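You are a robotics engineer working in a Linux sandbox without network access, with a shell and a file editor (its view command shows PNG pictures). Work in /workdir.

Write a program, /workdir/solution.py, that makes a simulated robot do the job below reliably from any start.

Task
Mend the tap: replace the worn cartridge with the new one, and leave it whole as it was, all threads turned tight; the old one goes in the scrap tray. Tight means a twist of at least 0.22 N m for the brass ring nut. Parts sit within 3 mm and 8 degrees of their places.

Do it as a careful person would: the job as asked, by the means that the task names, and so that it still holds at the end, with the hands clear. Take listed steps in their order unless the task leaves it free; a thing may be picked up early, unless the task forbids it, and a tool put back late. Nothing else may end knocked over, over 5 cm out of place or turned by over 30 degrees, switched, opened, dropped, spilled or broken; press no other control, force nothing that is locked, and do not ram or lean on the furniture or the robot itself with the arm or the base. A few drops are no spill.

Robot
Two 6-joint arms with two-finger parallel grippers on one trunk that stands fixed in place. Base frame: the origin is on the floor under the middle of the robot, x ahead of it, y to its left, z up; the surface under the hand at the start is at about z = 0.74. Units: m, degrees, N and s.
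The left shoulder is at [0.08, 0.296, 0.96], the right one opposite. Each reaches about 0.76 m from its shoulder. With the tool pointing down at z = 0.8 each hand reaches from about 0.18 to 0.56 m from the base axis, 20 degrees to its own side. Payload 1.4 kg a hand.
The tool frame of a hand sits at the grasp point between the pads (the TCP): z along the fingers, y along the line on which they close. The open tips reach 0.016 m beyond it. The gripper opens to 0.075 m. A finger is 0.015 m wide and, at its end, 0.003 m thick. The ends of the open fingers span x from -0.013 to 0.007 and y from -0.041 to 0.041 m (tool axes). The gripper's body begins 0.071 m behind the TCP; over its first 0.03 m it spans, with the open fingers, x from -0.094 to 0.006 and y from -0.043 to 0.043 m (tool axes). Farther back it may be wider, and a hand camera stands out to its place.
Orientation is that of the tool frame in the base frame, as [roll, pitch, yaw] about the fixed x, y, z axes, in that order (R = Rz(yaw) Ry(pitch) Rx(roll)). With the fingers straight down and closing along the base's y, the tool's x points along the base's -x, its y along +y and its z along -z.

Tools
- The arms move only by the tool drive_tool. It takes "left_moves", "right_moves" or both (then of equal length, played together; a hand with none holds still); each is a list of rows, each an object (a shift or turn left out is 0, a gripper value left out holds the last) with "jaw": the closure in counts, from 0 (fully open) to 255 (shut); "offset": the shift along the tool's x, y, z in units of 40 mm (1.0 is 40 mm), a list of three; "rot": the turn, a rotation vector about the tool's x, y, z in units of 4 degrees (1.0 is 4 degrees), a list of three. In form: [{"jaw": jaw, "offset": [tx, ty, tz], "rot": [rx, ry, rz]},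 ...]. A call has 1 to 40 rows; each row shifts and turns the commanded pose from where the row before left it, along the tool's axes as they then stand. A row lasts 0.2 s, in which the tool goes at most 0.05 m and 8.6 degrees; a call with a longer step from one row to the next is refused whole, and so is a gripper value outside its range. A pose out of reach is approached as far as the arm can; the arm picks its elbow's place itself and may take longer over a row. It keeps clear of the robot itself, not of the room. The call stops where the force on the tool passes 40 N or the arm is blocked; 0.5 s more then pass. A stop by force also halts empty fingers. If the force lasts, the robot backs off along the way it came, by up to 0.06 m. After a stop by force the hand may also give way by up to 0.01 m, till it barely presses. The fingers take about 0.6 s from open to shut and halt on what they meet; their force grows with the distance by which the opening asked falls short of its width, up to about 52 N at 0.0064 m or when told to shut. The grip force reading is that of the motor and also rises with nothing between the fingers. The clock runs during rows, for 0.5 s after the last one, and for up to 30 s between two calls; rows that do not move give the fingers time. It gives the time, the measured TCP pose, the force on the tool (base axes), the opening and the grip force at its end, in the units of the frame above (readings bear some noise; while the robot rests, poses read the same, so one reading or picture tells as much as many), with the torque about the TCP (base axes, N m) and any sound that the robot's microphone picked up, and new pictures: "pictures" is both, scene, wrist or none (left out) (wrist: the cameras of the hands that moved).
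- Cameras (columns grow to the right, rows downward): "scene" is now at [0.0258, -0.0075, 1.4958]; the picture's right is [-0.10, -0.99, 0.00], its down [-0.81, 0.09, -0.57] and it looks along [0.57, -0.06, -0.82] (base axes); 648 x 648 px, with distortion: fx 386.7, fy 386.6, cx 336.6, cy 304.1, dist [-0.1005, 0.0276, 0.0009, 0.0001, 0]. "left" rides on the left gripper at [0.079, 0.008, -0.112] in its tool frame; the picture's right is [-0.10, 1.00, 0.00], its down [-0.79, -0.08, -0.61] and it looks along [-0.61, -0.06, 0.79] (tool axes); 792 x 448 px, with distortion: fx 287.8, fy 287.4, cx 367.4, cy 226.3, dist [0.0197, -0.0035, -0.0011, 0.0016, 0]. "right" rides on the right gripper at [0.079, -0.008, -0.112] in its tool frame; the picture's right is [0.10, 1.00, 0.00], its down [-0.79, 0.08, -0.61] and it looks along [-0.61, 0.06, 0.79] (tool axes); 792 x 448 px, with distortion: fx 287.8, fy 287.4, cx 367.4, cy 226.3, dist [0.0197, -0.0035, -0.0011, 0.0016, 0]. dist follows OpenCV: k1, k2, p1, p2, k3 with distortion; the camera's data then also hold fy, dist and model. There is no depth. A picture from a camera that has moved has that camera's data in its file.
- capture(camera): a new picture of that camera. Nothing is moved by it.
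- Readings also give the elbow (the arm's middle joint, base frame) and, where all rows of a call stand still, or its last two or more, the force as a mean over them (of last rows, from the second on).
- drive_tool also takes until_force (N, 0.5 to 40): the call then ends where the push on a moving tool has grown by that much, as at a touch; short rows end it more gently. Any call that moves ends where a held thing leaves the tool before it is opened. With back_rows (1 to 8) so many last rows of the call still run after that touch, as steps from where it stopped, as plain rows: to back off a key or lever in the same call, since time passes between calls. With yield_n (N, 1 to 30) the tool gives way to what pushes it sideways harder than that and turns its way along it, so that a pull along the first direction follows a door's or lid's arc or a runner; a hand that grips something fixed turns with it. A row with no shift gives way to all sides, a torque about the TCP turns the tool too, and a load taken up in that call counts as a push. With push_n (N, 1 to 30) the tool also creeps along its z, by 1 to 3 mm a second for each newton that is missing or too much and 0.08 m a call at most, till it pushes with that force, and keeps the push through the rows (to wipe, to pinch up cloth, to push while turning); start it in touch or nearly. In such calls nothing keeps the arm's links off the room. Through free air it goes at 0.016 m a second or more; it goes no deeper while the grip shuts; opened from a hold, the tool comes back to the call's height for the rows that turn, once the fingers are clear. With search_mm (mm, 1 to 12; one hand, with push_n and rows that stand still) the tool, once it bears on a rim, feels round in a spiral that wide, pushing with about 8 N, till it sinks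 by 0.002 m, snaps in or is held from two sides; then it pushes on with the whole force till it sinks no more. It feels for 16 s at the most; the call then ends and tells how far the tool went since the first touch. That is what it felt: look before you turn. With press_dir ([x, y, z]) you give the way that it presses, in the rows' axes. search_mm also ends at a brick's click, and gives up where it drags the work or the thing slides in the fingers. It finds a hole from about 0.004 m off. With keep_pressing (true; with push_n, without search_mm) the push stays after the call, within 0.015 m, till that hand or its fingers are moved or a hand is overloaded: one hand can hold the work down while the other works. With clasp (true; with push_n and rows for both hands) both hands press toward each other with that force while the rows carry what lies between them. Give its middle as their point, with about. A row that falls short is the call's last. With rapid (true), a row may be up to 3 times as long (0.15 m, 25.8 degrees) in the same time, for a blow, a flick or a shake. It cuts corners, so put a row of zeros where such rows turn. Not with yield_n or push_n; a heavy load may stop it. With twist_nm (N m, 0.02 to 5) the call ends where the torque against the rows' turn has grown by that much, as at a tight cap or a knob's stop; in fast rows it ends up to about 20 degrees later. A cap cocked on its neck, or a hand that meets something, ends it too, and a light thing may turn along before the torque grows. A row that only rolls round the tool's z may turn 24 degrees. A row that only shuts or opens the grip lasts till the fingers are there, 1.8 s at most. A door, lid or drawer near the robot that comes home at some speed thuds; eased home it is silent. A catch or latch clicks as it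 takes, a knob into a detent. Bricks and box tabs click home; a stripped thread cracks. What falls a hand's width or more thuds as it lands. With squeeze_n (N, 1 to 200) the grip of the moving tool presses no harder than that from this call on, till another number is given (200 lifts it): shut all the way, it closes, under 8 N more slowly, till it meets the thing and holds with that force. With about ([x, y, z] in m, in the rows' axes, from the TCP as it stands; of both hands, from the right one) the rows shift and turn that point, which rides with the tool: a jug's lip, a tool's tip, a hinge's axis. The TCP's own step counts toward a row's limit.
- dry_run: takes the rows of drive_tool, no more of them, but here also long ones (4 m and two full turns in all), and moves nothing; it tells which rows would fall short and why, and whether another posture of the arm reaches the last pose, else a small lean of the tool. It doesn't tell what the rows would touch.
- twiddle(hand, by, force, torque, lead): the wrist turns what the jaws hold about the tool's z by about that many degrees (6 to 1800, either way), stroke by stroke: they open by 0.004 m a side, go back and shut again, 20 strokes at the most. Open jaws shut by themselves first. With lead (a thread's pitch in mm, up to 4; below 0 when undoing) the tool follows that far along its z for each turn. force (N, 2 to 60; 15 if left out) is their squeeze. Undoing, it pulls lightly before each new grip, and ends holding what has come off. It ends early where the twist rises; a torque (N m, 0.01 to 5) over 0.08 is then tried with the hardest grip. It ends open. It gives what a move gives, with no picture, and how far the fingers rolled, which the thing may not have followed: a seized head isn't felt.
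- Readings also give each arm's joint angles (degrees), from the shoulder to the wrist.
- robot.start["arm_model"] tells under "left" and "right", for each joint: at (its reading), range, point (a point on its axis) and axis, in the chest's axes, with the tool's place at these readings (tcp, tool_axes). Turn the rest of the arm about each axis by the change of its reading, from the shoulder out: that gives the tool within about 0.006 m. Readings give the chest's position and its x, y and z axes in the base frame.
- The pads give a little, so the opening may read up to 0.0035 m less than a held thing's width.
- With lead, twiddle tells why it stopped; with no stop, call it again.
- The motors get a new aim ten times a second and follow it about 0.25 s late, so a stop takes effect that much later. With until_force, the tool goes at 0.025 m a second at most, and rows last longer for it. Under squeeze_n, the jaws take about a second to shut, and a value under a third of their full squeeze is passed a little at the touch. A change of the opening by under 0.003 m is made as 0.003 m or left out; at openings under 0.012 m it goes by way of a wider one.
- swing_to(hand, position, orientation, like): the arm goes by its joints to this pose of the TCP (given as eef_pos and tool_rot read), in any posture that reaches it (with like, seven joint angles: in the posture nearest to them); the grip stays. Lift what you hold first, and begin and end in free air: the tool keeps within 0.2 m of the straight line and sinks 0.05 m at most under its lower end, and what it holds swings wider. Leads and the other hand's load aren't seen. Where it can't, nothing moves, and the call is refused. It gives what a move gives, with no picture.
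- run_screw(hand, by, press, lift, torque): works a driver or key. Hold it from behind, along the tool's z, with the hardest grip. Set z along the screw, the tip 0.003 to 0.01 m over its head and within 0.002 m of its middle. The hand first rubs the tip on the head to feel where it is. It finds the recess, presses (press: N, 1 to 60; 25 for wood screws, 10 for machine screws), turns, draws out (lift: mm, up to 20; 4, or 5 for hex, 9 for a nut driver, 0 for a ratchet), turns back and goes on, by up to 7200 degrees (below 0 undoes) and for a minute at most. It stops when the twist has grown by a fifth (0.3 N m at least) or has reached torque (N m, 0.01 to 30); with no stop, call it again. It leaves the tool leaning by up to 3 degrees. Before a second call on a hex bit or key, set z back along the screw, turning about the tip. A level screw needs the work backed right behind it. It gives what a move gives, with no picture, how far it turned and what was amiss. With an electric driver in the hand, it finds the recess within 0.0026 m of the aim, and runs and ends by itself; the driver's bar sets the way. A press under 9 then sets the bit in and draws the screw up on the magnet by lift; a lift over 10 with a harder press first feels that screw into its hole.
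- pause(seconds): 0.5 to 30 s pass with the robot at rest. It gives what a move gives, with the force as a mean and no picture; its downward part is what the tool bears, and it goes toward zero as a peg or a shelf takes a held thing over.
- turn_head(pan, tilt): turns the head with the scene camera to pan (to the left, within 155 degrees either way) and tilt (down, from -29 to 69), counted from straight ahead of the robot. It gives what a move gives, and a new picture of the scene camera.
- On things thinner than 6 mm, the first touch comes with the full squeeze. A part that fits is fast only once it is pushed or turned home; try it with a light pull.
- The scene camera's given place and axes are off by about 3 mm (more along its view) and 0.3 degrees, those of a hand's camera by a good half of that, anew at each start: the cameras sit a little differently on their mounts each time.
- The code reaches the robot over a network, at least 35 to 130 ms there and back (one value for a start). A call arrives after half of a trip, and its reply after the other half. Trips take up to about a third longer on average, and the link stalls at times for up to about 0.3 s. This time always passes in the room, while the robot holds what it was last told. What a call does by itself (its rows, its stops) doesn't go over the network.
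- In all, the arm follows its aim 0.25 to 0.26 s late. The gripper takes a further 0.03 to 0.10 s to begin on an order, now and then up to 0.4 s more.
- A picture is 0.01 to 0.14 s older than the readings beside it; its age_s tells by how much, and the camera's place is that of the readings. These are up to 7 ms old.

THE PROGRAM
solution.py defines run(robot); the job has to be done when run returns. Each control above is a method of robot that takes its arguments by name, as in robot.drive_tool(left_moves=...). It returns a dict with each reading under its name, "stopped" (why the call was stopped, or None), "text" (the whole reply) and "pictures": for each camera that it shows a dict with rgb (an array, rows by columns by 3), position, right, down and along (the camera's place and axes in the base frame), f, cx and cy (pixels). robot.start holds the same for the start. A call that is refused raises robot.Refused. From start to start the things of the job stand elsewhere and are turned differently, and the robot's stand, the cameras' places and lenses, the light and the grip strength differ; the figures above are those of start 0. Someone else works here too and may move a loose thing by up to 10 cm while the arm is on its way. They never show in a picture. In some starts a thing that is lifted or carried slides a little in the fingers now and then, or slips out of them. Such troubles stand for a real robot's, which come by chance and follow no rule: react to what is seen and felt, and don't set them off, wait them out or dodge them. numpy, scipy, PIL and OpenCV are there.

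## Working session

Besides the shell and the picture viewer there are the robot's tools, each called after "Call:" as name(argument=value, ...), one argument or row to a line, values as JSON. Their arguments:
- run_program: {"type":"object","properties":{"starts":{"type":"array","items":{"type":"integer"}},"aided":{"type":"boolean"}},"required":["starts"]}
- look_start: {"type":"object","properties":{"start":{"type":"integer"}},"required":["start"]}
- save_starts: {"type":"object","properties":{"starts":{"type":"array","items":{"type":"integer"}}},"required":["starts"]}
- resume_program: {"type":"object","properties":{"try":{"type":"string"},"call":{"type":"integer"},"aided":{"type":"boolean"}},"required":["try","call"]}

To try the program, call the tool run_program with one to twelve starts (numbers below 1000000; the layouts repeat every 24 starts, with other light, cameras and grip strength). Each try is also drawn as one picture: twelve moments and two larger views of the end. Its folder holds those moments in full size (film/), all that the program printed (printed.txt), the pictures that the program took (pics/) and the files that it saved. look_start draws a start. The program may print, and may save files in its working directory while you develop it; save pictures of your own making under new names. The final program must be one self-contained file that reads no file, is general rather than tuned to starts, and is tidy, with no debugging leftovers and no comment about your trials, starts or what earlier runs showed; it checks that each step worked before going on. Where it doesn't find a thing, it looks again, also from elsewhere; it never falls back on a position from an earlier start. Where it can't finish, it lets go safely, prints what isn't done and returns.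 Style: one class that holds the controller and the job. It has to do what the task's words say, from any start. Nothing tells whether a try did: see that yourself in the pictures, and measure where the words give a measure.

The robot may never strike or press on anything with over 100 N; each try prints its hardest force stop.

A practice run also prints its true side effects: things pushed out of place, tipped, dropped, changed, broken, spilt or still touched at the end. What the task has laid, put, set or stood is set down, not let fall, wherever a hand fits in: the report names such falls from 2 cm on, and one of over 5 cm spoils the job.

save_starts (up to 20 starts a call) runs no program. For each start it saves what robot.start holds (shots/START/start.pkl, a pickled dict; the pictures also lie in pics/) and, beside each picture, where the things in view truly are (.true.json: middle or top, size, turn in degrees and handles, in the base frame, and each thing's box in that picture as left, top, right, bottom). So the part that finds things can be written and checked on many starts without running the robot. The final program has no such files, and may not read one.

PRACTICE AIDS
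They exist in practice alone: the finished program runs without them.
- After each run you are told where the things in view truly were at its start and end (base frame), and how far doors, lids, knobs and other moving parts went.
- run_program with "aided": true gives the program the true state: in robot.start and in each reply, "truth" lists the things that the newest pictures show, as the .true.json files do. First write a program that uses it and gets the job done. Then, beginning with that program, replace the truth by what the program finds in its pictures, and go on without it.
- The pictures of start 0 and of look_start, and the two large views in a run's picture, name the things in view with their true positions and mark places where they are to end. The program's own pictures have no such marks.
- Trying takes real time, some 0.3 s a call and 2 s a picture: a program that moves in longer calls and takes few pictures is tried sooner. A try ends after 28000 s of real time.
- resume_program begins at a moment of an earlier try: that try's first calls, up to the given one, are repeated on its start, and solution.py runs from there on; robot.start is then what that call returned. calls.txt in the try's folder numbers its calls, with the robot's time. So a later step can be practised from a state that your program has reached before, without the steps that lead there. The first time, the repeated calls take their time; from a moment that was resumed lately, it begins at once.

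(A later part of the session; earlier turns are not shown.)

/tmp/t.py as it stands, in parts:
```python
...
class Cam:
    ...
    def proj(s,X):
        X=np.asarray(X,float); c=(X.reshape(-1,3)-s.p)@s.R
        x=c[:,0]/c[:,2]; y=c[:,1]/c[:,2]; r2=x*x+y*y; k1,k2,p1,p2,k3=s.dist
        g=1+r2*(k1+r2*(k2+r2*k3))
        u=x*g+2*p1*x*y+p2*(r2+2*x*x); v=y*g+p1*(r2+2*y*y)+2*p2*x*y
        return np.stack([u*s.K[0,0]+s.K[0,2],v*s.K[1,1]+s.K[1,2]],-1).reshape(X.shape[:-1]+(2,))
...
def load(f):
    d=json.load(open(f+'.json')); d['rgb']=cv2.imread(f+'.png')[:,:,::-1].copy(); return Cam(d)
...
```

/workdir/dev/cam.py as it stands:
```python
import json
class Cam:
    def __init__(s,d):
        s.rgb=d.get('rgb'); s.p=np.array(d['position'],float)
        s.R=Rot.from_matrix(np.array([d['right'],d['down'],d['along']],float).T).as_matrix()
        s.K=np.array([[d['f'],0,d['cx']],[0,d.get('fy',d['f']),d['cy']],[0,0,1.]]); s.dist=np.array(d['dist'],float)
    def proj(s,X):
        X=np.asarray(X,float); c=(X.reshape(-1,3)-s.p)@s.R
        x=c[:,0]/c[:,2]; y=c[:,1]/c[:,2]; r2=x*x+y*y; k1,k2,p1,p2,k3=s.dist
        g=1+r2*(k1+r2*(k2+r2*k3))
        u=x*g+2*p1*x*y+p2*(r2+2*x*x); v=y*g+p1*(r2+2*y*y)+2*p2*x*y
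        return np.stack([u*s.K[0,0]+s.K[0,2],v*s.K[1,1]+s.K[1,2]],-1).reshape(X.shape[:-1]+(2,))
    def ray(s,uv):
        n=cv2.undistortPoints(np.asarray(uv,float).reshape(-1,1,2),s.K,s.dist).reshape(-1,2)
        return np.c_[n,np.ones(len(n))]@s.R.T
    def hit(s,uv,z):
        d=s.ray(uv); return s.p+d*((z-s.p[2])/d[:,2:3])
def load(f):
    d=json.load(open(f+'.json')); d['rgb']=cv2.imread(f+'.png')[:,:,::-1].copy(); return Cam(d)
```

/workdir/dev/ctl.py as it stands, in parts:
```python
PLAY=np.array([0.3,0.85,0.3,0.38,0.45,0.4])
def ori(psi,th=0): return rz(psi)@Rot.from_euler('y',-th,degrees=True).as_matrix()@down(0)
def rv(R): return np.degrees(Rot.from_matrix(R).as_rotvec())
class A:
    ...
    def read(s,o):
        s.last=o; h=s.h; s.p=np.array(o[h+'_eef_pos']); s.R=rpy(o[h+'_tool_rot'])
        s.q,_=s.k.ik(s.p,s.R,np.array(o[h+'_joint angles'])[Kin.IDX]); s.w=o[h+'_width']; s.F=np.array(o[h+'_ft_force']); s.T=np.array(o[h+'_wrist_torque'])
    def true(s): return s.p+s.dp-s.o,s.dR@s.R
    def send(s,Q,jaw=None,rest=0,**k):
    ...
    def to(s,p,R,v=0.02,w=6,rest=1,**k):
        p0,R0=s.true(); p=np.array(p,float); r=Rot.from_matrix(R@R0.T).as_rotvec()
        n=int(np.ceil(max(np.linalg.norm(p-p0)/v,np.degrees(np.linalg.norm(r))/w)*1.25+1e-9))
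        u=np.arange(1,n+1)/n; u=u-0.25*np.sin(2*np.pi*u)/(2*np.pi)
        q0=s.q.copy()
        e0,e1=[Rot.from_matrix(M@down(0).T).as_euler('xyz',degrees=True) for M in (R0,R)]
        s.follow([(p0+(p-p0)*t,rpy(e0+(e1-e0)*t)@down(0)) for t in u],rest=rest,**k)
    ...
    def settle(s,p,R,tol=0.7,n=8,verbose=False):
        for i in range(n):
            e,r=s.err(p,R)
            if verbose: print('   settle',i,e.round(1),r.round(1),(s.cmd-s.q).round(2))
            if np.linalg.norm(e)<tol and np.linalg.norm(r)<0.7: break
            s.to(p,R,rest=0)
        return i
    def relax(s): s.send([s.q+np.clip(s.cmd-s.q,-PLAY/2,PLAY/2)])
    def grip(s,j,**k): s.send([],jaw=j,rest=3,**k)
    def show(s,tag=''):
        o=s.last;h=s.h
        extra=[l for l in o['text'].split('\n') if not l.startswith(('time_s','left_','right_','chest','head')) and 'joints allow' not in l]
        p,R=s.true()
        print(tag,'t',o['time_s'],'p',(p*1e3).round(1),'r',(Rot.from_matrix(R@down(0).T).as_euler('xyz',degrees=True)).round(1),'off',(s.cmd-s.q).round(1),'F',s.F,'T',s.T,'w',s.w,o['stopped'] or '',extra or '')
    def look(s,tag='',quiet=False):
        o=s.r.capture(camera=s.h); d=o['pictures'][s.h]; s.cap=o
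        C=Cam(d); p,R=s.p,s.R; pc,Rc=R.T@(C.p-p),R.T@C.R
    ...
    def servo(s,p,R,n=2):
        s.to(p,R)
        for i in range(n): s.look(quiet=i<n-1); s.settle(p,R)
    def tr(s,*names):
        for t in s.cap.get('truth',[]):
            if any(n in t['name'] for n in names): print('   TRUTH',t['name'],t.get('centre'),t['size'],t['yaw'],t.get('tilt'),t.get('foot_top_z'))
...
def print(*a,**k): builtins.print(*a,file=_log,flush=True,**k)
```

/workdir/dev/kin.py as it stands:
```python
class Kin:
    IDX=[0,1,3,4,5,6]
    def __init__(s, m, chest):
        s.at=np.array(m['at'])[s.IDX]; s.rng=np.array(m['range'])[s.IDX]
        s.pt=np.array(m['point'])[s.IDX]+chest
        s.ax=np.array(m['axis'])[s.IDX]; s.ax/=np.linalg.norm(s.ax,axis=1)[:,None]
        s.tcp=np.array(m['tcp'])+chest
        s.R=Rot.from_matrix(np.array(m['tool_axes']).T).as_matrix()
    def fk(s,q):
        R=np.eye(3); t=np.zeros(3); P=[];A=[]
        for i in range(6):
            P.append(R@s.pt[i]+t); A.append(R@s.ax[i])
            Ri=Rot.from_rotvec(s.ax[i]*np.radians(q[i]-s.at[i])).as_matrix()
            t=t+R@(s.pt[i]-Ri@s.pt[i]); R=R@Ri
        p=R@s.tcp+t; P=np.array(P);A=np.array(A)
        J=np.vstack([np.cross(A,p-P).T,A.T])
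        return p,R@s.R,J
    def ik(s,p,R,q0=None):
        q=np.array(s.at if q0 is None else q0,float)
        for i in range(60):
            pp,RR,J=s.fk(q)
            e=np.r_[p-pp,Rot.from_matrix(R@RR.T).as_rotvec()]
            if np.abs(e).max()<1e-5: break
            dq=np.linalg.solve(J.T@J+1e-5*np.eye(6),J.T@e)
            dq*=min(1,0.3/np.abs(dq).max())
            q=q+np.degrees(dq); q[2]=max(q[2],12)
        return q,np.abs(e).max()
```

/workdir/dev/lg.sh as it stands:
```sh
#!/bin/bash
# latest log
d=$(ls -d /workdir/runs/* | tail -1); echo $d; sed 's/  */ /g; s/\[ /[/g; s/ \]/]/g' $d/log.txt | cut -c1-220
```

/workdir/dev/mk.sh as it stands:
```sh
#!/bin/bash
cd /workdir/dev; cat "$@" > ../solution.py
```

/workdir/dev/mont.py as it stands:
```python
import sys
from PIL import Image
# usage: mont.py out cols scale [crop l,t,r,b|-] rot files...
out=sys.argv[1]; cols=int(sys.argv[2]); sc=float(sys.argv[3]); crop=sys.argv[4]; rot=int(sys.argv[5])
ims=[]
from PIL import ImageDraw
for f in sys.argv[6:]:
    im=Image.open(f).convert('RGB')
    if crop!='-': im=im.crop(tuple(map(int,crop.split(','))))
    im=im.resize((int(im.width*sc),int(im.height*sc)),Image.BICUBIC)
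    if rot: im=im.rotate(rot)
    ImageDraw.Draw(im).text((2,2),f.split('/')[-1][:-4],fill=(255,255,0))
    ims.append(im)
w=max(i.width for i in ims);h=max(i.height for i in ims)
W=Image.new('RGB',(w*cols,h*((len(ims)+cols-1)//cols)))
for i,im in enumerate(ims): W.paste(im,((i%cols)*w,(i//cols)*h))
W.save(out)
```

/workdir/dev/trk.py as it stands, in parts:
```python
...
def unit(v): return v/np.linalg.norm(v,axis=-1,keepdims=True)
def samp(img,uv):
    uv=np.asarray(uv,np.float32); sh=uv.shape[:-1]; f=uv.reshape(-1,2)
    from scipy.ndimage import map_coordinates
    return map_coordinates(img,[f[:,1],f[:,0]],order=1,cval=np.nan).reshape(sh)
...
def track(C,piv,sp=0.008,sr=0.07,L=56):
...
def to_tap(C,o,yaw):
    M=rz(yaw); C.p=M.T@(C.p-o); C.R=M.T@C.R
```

View /tmp/a.png

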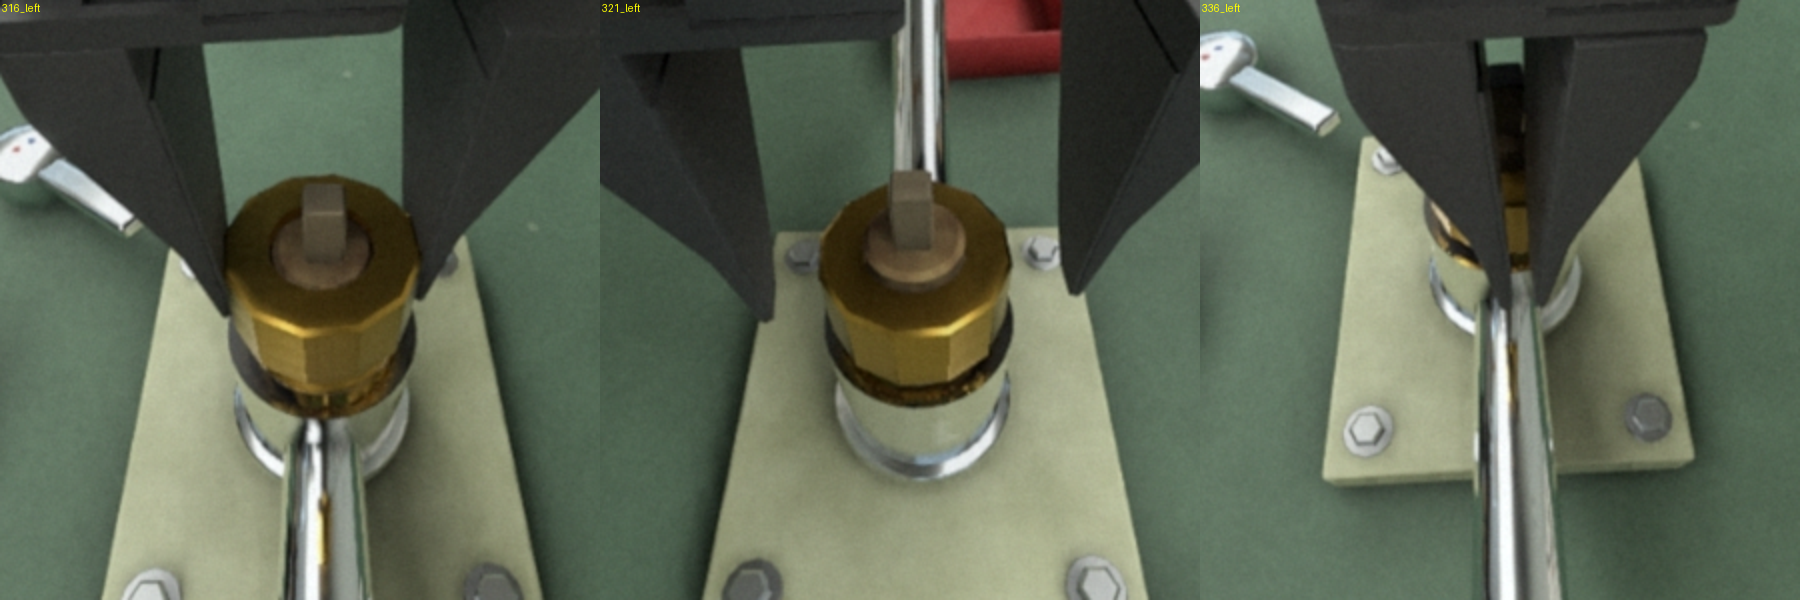

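```bash
cd /workdir/dev; python3 - <<'EOF'
s=open('ctl.py').read()
s=s.replace("""    def relax(s): s.send([s.q+np.clip(s.cmd-s.q,-PLAY/2,PLAY/2)])""",
"""    def relax(s):
        e=s.q+np.clip(s.cmd-s.q,-PLAY/2,PLAY/2); n=int(np.abs(e-s.cmd).max()/3)+1
        s.send([s.cmd+(e-s.cmd)*(i+1)/n for i in range(n)])
    def push(s,F,n=3,rest=1,**k):
        J=s.k.fk(s.q)[2]; e=s.q+np.degrees(J[:3].T@np.array(F,float)/KQ)
        s.send([s.cmd+(e-s.cmd)*(i+1)/n for i in range(n)],rest=rest,**k)
    def put(s,x,y,z,psi,th=0):
        s.to([x,y,z+0.012],ori(psi,th)); s.settle([x,y,z+0.012],ori(psi,th),1.5); s.to([x,y,z-0.012],ori(psi,th),v=0.004); s.show('put'); s.relax(); s.grip(0)
        s.to([x,y,0.13],ori(psi,th))""")
s=s.replace("def ori(","KQ=np.array([75,80,80,10,10,10.])\ndef ori(")
open('ctl.py','w').write(s)
EOF
cat > e8.py <<'EOF'
def run(robot):
    b=A(robot,'left',[0.49,0.3,0.74],-90); b.look()
    b.to([0,0,0.125],ori(95),v=0.003); b.show('pull'); b.look(); b.tr('nut')
    b.to([0,0,0.165],ori(95),v=0.005); b.show('pull'); b.look(); b.tr('nut')
    b.to([-0.04,0,0.175],ori(0)); b.look(); b.tr('nut','worn')
    b.to([-0.13,-0.08,0.16],ori(30)); b.look(); b.tr('nut','worn')
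    b.put(-0.13,-0.08,0.019,30); b.look(); b.tr('nut')
    b.to([-0.1,-0.05,0.16],ori(30))
    for psi in (0,-45,45,90):
        b.to([0,0,0.15],ori(psi)); b.to([0,0,0.115],ori(psi)); b.look(); b.to([0,0,0.15],ori(psi))
    b.servo([0,0,0.15],ori(0),1); b.servo([0,0,0.104],ori(0),2); b.grip(255); b.show('grip'); b.look(); b.tr('worn')
    for f in (5,10,15,20,25,30):
        b.push([0,0,f]); b.show('pull')
        if b.true()[0][2]>0.11: break
    b.relax(); b.to([0,0,0.15],ori(0),v=0.005); b.look(); b.tr('worn')
    b.to([-0.04,0,0.17],ori(0)); b.look()
    b.to([-0.02,0.0,0.18],ori(0)); b.look()
    b.to([-0.035,-0.267,0.17],ori(-30,10)); b.look(); b.tr('worn')
    b.put(-0.035,-0.267,0.043,-30,10); b.look(); b.tr('worn')
    b.to([-0.03,-0.1,0.17],ori(0))
    for psi in (0,-45,45,90):
        b.to([0,0,0.15],ori(psi)); b.to([0,0,0.115],ori(psi)); b.look(); b.to([0,0,0.15],ori(psi))
EOF
./mk.sh base.py cam.py trk.py kin.py ctl.py e8.py
```

```text
(no output)
```

Call:
resume_program(
  try="010_start4",
  call=275,
  aided=true,
)

```text
start 4: the program ran to its end; ended at 451 s after 106 calls; force stops 0; side effects: none; picture: runs/011_start4/film.png
truly, at the start (base frame, m): new cartridge middle [0.472, -0.116, 0.773], turned 128.0 degrees; chrome dome middle [0.49, 0.3, 0.832], turned -90.0 degrees; tap lever middle [0.49, 0.268, 0.871], turned -90.0 degrees; scrap tray top [0.455, 0.033, 0.744], turned -86.0 degrees; 60 mm tile wedge middle [0.305, -0.31, 0.746], turned -99.0 degrees; scrap tray middle [0.455, 0.033, 0.755], turned -86.0 degrees
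truly, at the end (base frame, m): new cartridge middle [0.472, -0.116, 0.773], turned 128.0 degrees; brass ring nut middle [0.35, 0.223, 0.753], turned 15.0 degrees; chrome dome middle [0.326, 0.296, 0.757], turned -89.0 degrees; tap lever middle [0.373, 0.406, 0.757], turned -39.0 degrees; worn cartridge middle [0.451, 0.031, 0.777], turned -120.0 degrees; scrap tray top [0.455, 0.033, 0.744], turned -86.0 degrees; 60 mm tile wedge middle [0.305, -0.31, 0.746], turned -99.0 degrees; scrap tray middle [0.455, 0.033, 0.755], turned -86.0 degrees; leaflet middle [0.776, 0.103, 0.873], turned -101.0 degrees
```

```bash
cd /workdir; dev/lg.sh | grep -v '^ look' | head -60; ls runs/011_start4/pics/*left.png | wc -l
```

```text
/workdir/runs/011_start4
pull t 326.8 p [-2.5 1.5 133.2] r [0.5 -0.3 94.9] off [0.2 -0.4 0.9 -1.7 -0.8 0.5] F [-0.1 0.1 -2.8] T [-0.02 -0.01 0.02] w 0.0453 
 TRUTH brass ring nut [0.485, 0.301, 0.869] [0.047, 0.047, 0.027] 80.0 0 [0.855, 0.882]
pull t 329.5 p [-3.1 0.7 173.3] r [0.5 -0.5 94.9] off [0.3 -0.5 1.1 -1.9 -1.3 0.5] F [-1.8 -0.5 -3.5] T [0.07 0. -0.01] w 0.0453 
 TRUTH brass ring nut [0.484, 0.301, 0.909] [0.047, 0.047, 0.027] 80.0 0 [0.896, 0.923]
 TRUTH brass ring nut [0.449, 0.303, 0.92] [0.047, 0.047, 0.027] -14.0 2 [0.906, 0.934]
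 TRUTH worn cartridge [0.489, 0.3, 0.838] [0.035, 0.037, 0.066] -90.0 0 [0.805, 0.871]
 TRUTH brass ring nut [0.355, 0.223, 0.9] [0.047, 0.047, 0.027] 15.0 2 [0.885, 0.914]
 TRUTH worn cartridge [0.489, 0.3, 0.838] [0.035, 0.037, 0.066] -90.0 0 [0.805, 0.871]
put t 343.3 p [-134.1 -79.6 17.4] r [0.4 0.4 30.] off [0.6 4. 0.1 -3.3 -1. 0.9] F [-1.2 0.9 7.8] T [0.21 -0.02 0.] w 0.0453 
 TRUTH brass ring nut [0.35, 0.223, 0.753] [0.047, 0.047, 0.027] 15.0 0 [0.74, 0.767]
grip t 398.4 p [3.6 0.1 107.2] r [-0. -1.3 0.] off [0.3 0.5 0.5 -1.4 -0.6 0.1] F [5.6 0. 0.7] T [0. 0.05 -0.03] w 0.0335 
 TRUTH worn cartridge [0.489, 0.3, 0.838] [0.035, 0.037, 0.066] -90.0 0 [0.805, 0.871]
pull t 399.8 p [3.2 0.5 108.7] r [0.1 -1. 0.1] off [0.1 -1.6 -0.3 0.8 -0.2 0.] F [6.6 0.2 -7.6] T [-0.08 0.04 -0.05] w 0.0335 
pull t 401.2 p [0.2 0.9 134.1] r [0. -0.9 0.1] off [0.1 -1.6 1.9 -1.8 -0.2 0.2] F [3.3 -0.1 -2.1] T [-0.05 -0.05 0.] w 0.0335 
 TRUTH worn cartridge [0.481, 0.3, 0.888] [0.035, 0.037, 0.066] -90.0 1 [0.855, 0.922]
 TRUTH worn cartridge [0.445, 0.034, 0.906] [0.035, 0.037, 0.066] -119.0 9 [0.87, 0.942]
put t 420.7 p [-33.3 -266.2 44.9] r [0. -10.5 -29.8] off [-0.1 3.5 0.8 -2.3 -0.8 0.2] F [1.2 -1.3 7.3] T [0.11 -0.02 -0.03] w 0.0335 
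 TRUTH worn cartridge [0.451, 0.031, 0.777] [0.035, 0.037, 0.066] -120.0 0 [0.744, 0.81]
24
```

```bash
cd /workdir; P=runs/011_start4/pics; F=($(ls $P/*left.png)); python3 dev/mont.py /tmp/a.png 4 2.4 285,90,475,290 180 ${F[6]} ${F[7]} ${F[9]} ${F[13]} ${F[14]} ${F[15]} ${F[16]} ${F[19]} ${F[20]} ${F[21]} ${F[22]} ${F[23]}
```

```text
(no output)
```

View /tmp/a.png

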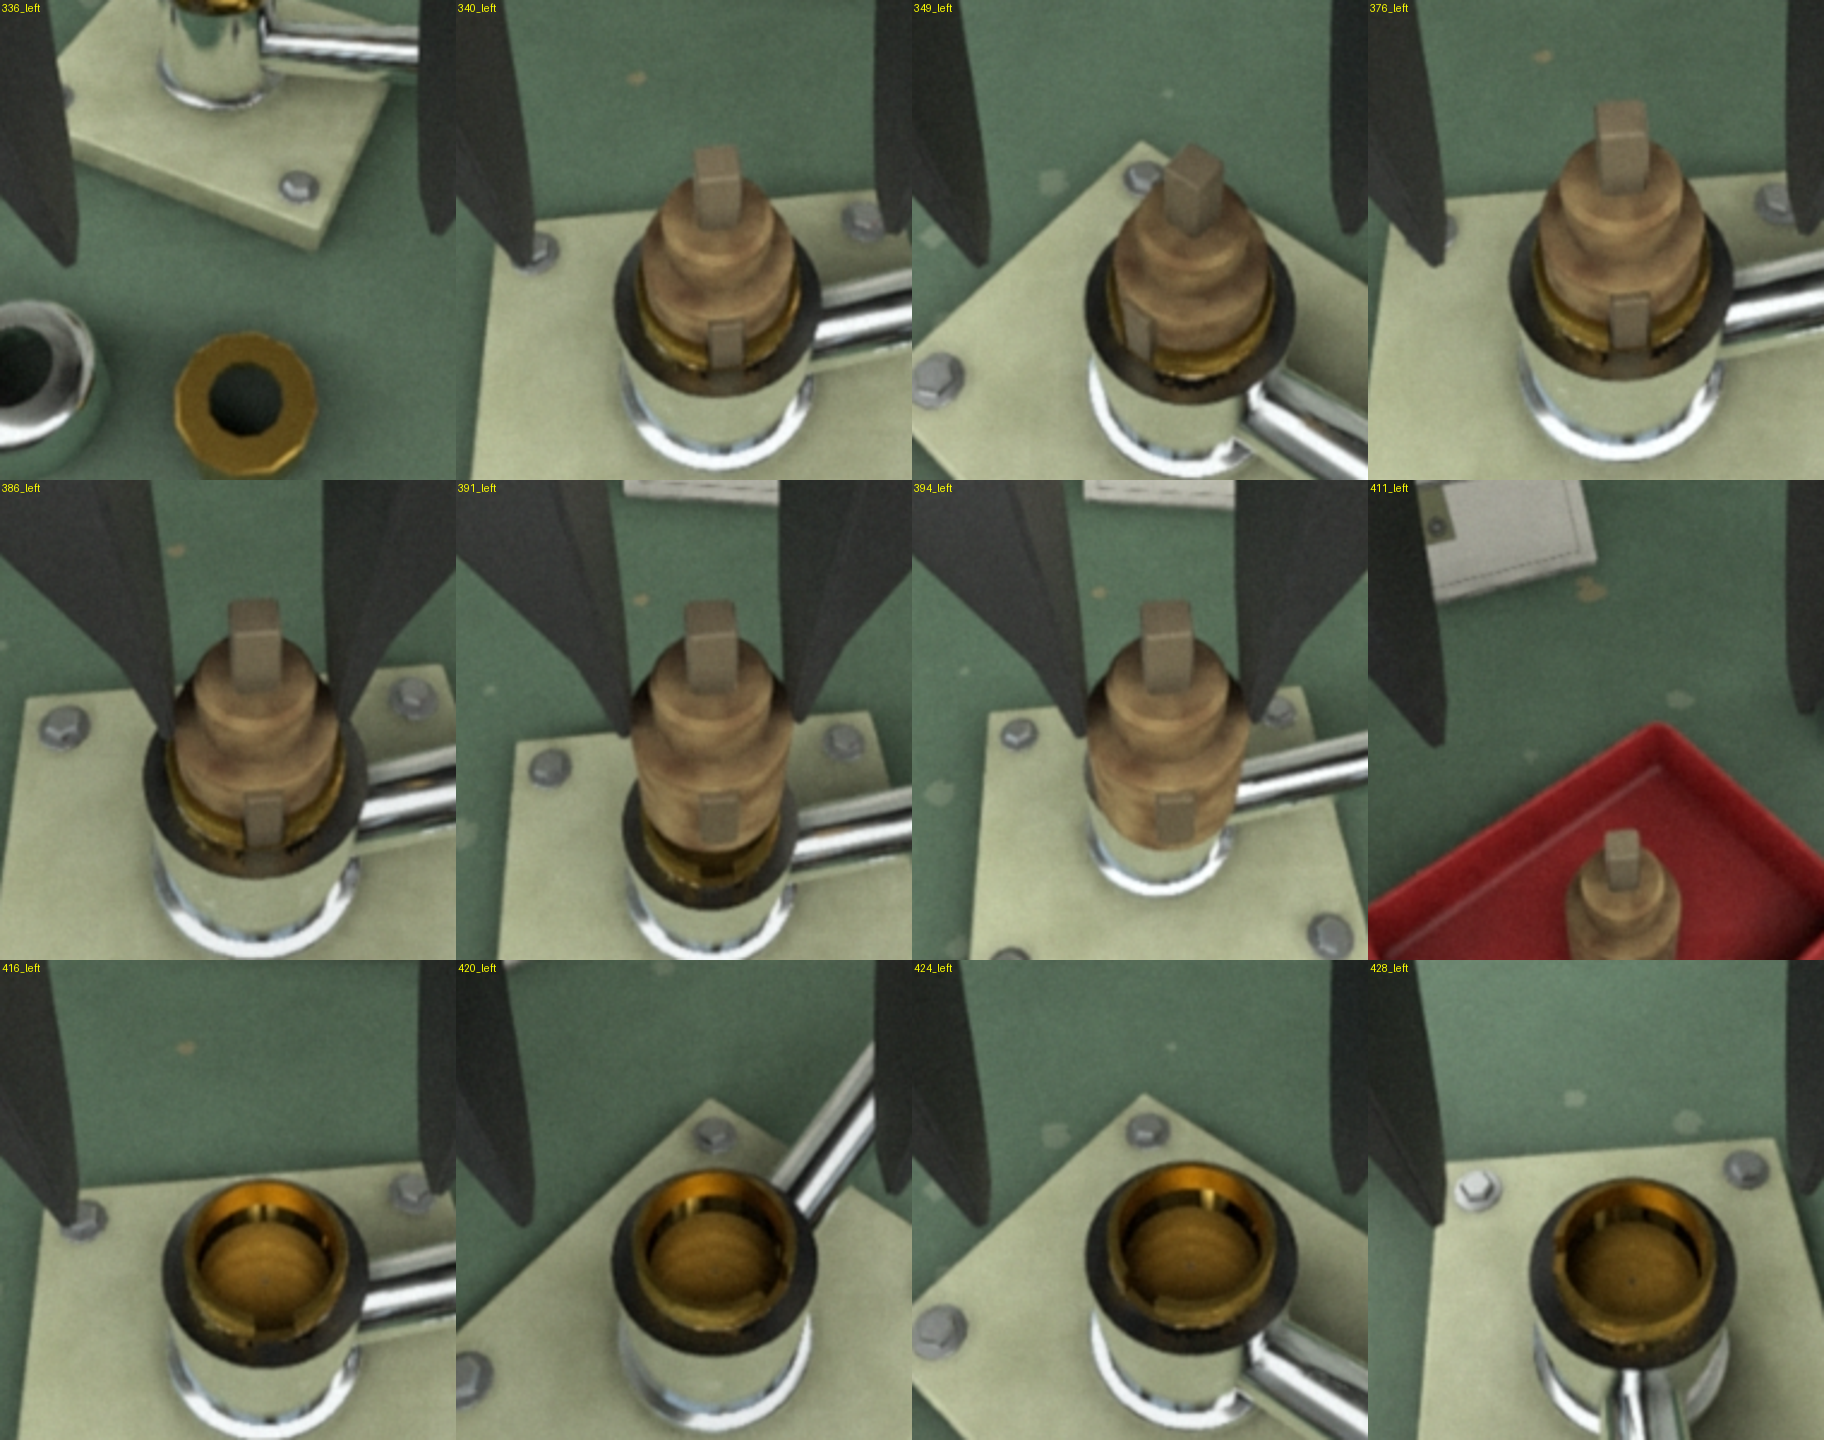

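```bash
cd /workdir/dev; cat base.py cam.py trk.py kin.py > /tmp/pre2.py; cat >> /tmp/pre2.py <<'EOF'
import glob
from scipy.ndimage import maximum_filter
def tracked(f,o=(0.49,0.3,0.74),yaw=-90):
    C=load(f); to_tap(C,np.array(o),yaw); track(C,C.p+C.R[:,2]*0.137); return C
def circ_map(Cs,rs,zs,c=(0,0),arc=None):
    a=np.radians(np.arange(0,360,5)); d=np.c_[np.cos(a),np.sin(a),0*a]; S=np.zeros((len(zs),len(rs)))
    for C in Cs:
        I=cv2.GaussianBlur(np.log(C.rgb.astype(np.float32)+15),(0,0),0.6)
        gx=cv2.Sobel(I,cv2.CV_32F,1,0)/8; gy=cv2.Sobel(I,cv2.CV_32F,0,1)/8
        X=np.r_[c,0]+rs[None,:,None,None]*d[None,None]+zs[:,None,None,None]*np.array([0,0,1.])
        u=C.proj(X); t=unit(C.proj(X+1e-4*np.cross([0,0,1],d))-u)
        g=np.sqrt(sum((samp(gx[...,k],u)*t[...,1]-samp(gy[...,k],u)*t[...,0])**2 for k in range(3)))
        S+=np.nanmean(np.minimum(g,0.25),-1)
    return S/len(Cs)
def peaks(S,rs,zs,n=10):
    m=(S==maximum_filter(S,7)); I=np.argwhere(m); I=I[np.argsort(-S[m])][:n]
    return [(round(rs[j]*1e3,1).item(),round(zs[i]*1e3,1).item(),round(S[i,j].item(),3)) for i,j in I]
EOF
cp /tmp/pre2.py /tmp/t.py; cat >> /tmp/t.py <<'EOF'
rs=np.arange(0.004,0.036,0.0003); zs=np.arange(0.0,0.152,0.0004)
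P='/workdir/runs/'
F=sorted(f[:-4] for f in glob.glob(P+'011_start4/pics/*left.png'))
sets={'empty':F[20:24],'cart':F[7:14],'nut':[P+'006_start4/pics/%d_left'%i for i in (162,164,166,168,170,173,175)],
'dome':sorted(f[:-4] for f in glob.glob(P+'005_start4/pics/*left.png'))[5:12],'lever':[P+'004_start4/pics/%03d_left'%i for i in (60,62,64,66)]}
ims=[]
for k,fs in sets.items():
    Cs=[tracked(f) for f in fs]; print(k,[round(C.obs['rms'],2).item() for C in Cs])
    S=circ_map(Cs,rs,zs); print(peaks(S,rs,zs,12))
    im=cv2.resize(np.clip((S-S.min())/(S.max()-S.min())*255,0,255).astype(np.uint8)[::-1],None,fx=3,fy=2.25); ims.append(im)
cv2.imwrite('/tmp/a.png',np.hstack(ims))
EOF
python3 /tmp/t.py 2>&1 | grep -v Warn
```

```text
empty [0.12, 0.11, 0.07, 0.13]
[(26.5, 70.0, 0.248), (17.5, 61.2, 0.208), (19.0, 66.8, 0.207), (21.1, 74.0, 0.203), (19.9, 80.8, 0.203), (17.2, 71.6, 0.202), (19.3, 78.0, 0.199), (17.8, 80.8, 0.197), (21.4, 52.8, 0.188), (16.3, 84.8, 0.185), (23.2, 58.0, 0.171), (4.3, 104.4, 0.17)]
cart [0.11, 0.09, 0.12, 0.12, 0.11, 0.11, 0.1]
[(26.8, 71.2, 0.2), (20.2, 87.2, 0.151), (20.5, 71.6, 0.148), (21.1, 84.4, 0.141), (18.1, 81.6, 0.14), (17.8, 93.6, 0.137), (22.9, 80.8, 0.136), (12.1, 106.8, 0.133), (26.5, 24.0, 0.128), (29.8, 18.4, 0.128), (24.7, 76.8, 0.127), (19.6, 79.6, 0.126)]
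nut [0.11, 0.13, 0.12, 0.1, 0.11, 0.11, 0.11]
[(22.0, 98.8, 0.223), (12.1, 106.8, 0.202), (26.8, 71.2, 0.161), (12.4, 98.8, 0.155), (23.5, 72.4, 0.149), (26.5, 22.8, 0.142), (23.8, 62.0, 0.141), (24.1, 12.8, 0.141), (25.6, 79.2, 0.139), (29.8, 18.4, 0.138), (28.0, 86.4, 0.13), (13.6, 34.8, 0.129)]
dome [0.09, 0.08, 0.12, 0.11, 0.12, 0.13, 0.09]
[(12.1, 106.8, 0.191), (25.3, 101.6, 0.187), (23.2, 104.8, 0.162), (23.5, 96.8, 0.144), (21.4, 92.4, 0.143), (29.5, 17.6, 0.138), (26.5, 22.8, 0.137), (24.1, 12.4, 0.13), (18.7, 96.0, 0.128), (4.0, 58.8, 0.122), (30.7, 26.0, 0.121), (16.0, 90.8, 0.12)]
lever [0.11, 0.11, 0.1, 0.08]
[(19.3, 130.0, 0.207), (25.9, 102.0, 0.179), (20.2, 109.2, 0.171), (23.2, 104.0, 0.169), (22.0, 114.0, 0.166), (24.7, 108.0, 0.164), (24.1, 96.4, 0.16), (16.0, 120.0, 0.159), (26.2, 97.2, 0.158), (17.5, 125.6, 0.147), (22.3, 90.8, 0.146), (6.7, 47.2, 0.139)]
```

```bash
cd /workdir; ls; ls dev runs; cat dev/mk.sh dev/lg.sh; cat dev/base.py dev/cam.py
```

```text
dev
pics
runs
shots
solution.py
start0
dev:
base.py
cam.py
ctl.py
e1.py
e2.py
e3.py
e4.py
e5.py
e6.py
e7.py
e8.py
ex.py
kin.py
lg.sh
mk.sh
mont.py
plot.py
trk.py

runs:
003_start3
004_start4
005_start4
006_start4
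007_start3
007_start4
007_start5
008_start17
008_start20
008_start3
008_start5
008_start8
009_start4
010_start4
011_start4
#!/bin/bash
cd /workdir/dev; cat "$@" > ../solution.py
#!/bin/bash
# latest log
d=$(ls -d /workdir/runs/* | tail -1); echo $d; sed 's/  */ /g; s/\[ /[/g; s/ \]/]/g' $d/log.txt | cut -c1-220
import numpy as np, cv2, pickle, time
from scipy.spatial.transform import Rotation as Rot
np.set_printoptions(precision=4, suppress=True, linewidth=160)
def rpy(a): return Rot.from_euler('xyz', a, degrees=True).as_matrix()
def down(yaw): return rpy([180,0,180+yaw])
class B:
    def __init__(s, robot):
        s.r=robot; s.last=robot.start; s.jaw={'left':0,'right':0}
    def pose(s,h): return np.array(s.last[h+'_eef_pos']), rpy(s.last[h+'_tool_rot'])
    def rows(s,p0,R0,p,R,v=0.03,w=7,jaw=None):
        rv=Rot.from_matrix(R0.T@R).as_rotvec()
        n=int(max(1,np.ceil(np.linalg.norm(p-p0)/v),np.ceil(np.degrees(np.linalg.norm(rv))/w)))
        out=[]
        for i in range(n):
            Ri=R0@Rot.from_rotvec(rv*i/n).as_matrix()
            row={'offset':list(map(float,Ri.T@(p-p0)/n/0.04)),'rot':list(map(float,np.degrees(rv)/n/4))}
            if jaw is not None: row['jaw']=jaw
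            out.append(row)
        return out
    def drive(s,h,rows,**k):
        s.last=s.r.drive_tool(**{h+'_moves':rows},**k); return s.last
    def go(s,h,p,R,v=0.03,w=7,jaw=None,**k):
        p0,R0=s.pose(h); p=np.array(p,float)
        rows=s.rows(p0,R0,p,R,v,w,jaw)
        while len(rows)>40:
            s.drive(h,rows[:40]); rows=rows[40:]
        o=s.drive(h,rows,**k)
        p1,R1=s.pose(h)
        print('go',h,p,'err mm',(p1-p)*1e3,'deg',np.degrees(Rot.from_matrix(R1@R.T).as_rotvec()),'F',o[h+'_ft_force'],o['stopped'],'t',o['time_s'])
        return o
import json
class Cam:
    def __init__(s,d):
        s.rgb=d.get('rgb'); s.p=np.array(d['position'],float)
        s.R=Rot.from_matrix(np.array([d['right'],d['down'],d['along']],float).T).as_matrix()
        s.K=np.array([[d['f'],0,d['cx']],[0,d.get('fy',d['f']),d['cy']],[0,0,1.]]); s.dist=np.array(d['dist'],float)
    def proj(s,X):
        X=np.asarray(X,float); c=(X.reshape(-1,3)-s.p)@s.R
        x=c[:,0]/c[:,2]; y=c[:,1]/c[:,2]; r2=x*x+y*y; k1,k2,p1,p2,k3=s.dist
        g=1+r2*(k1+r2*(k2+r2*k3))
        u=x*g+2*p1*x*y+p2*(r2+2*x*x); v=y*g+p1*(r2+2*y*y)+2*p2*x*y
        return np.stack([u*s.K[0,0]+s.K[0,2],v*s.K[1,1]+s.K[1,2]],-1).reshape(X.shape[:-1]+(2,))
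    def ray(s,uv):
        n=cv2.undistortPoints(np.asarray(uv,float).reshape(-1,1,2),s.K,s.dist).reshape(-1,2)
        return np.c_[n,np.ones(len(n))]@s.R.T
    def hit(s,uv,z):
        d=s.ray(uv); return s.p+d*((z-s.p[2])/d[:,2:3])
def load(f):
    d=json.load(open(f+'.json')); d['rgb']=cv2.imread(f+'.png')[:,:,::-1].copy(); return Cam(d)
```

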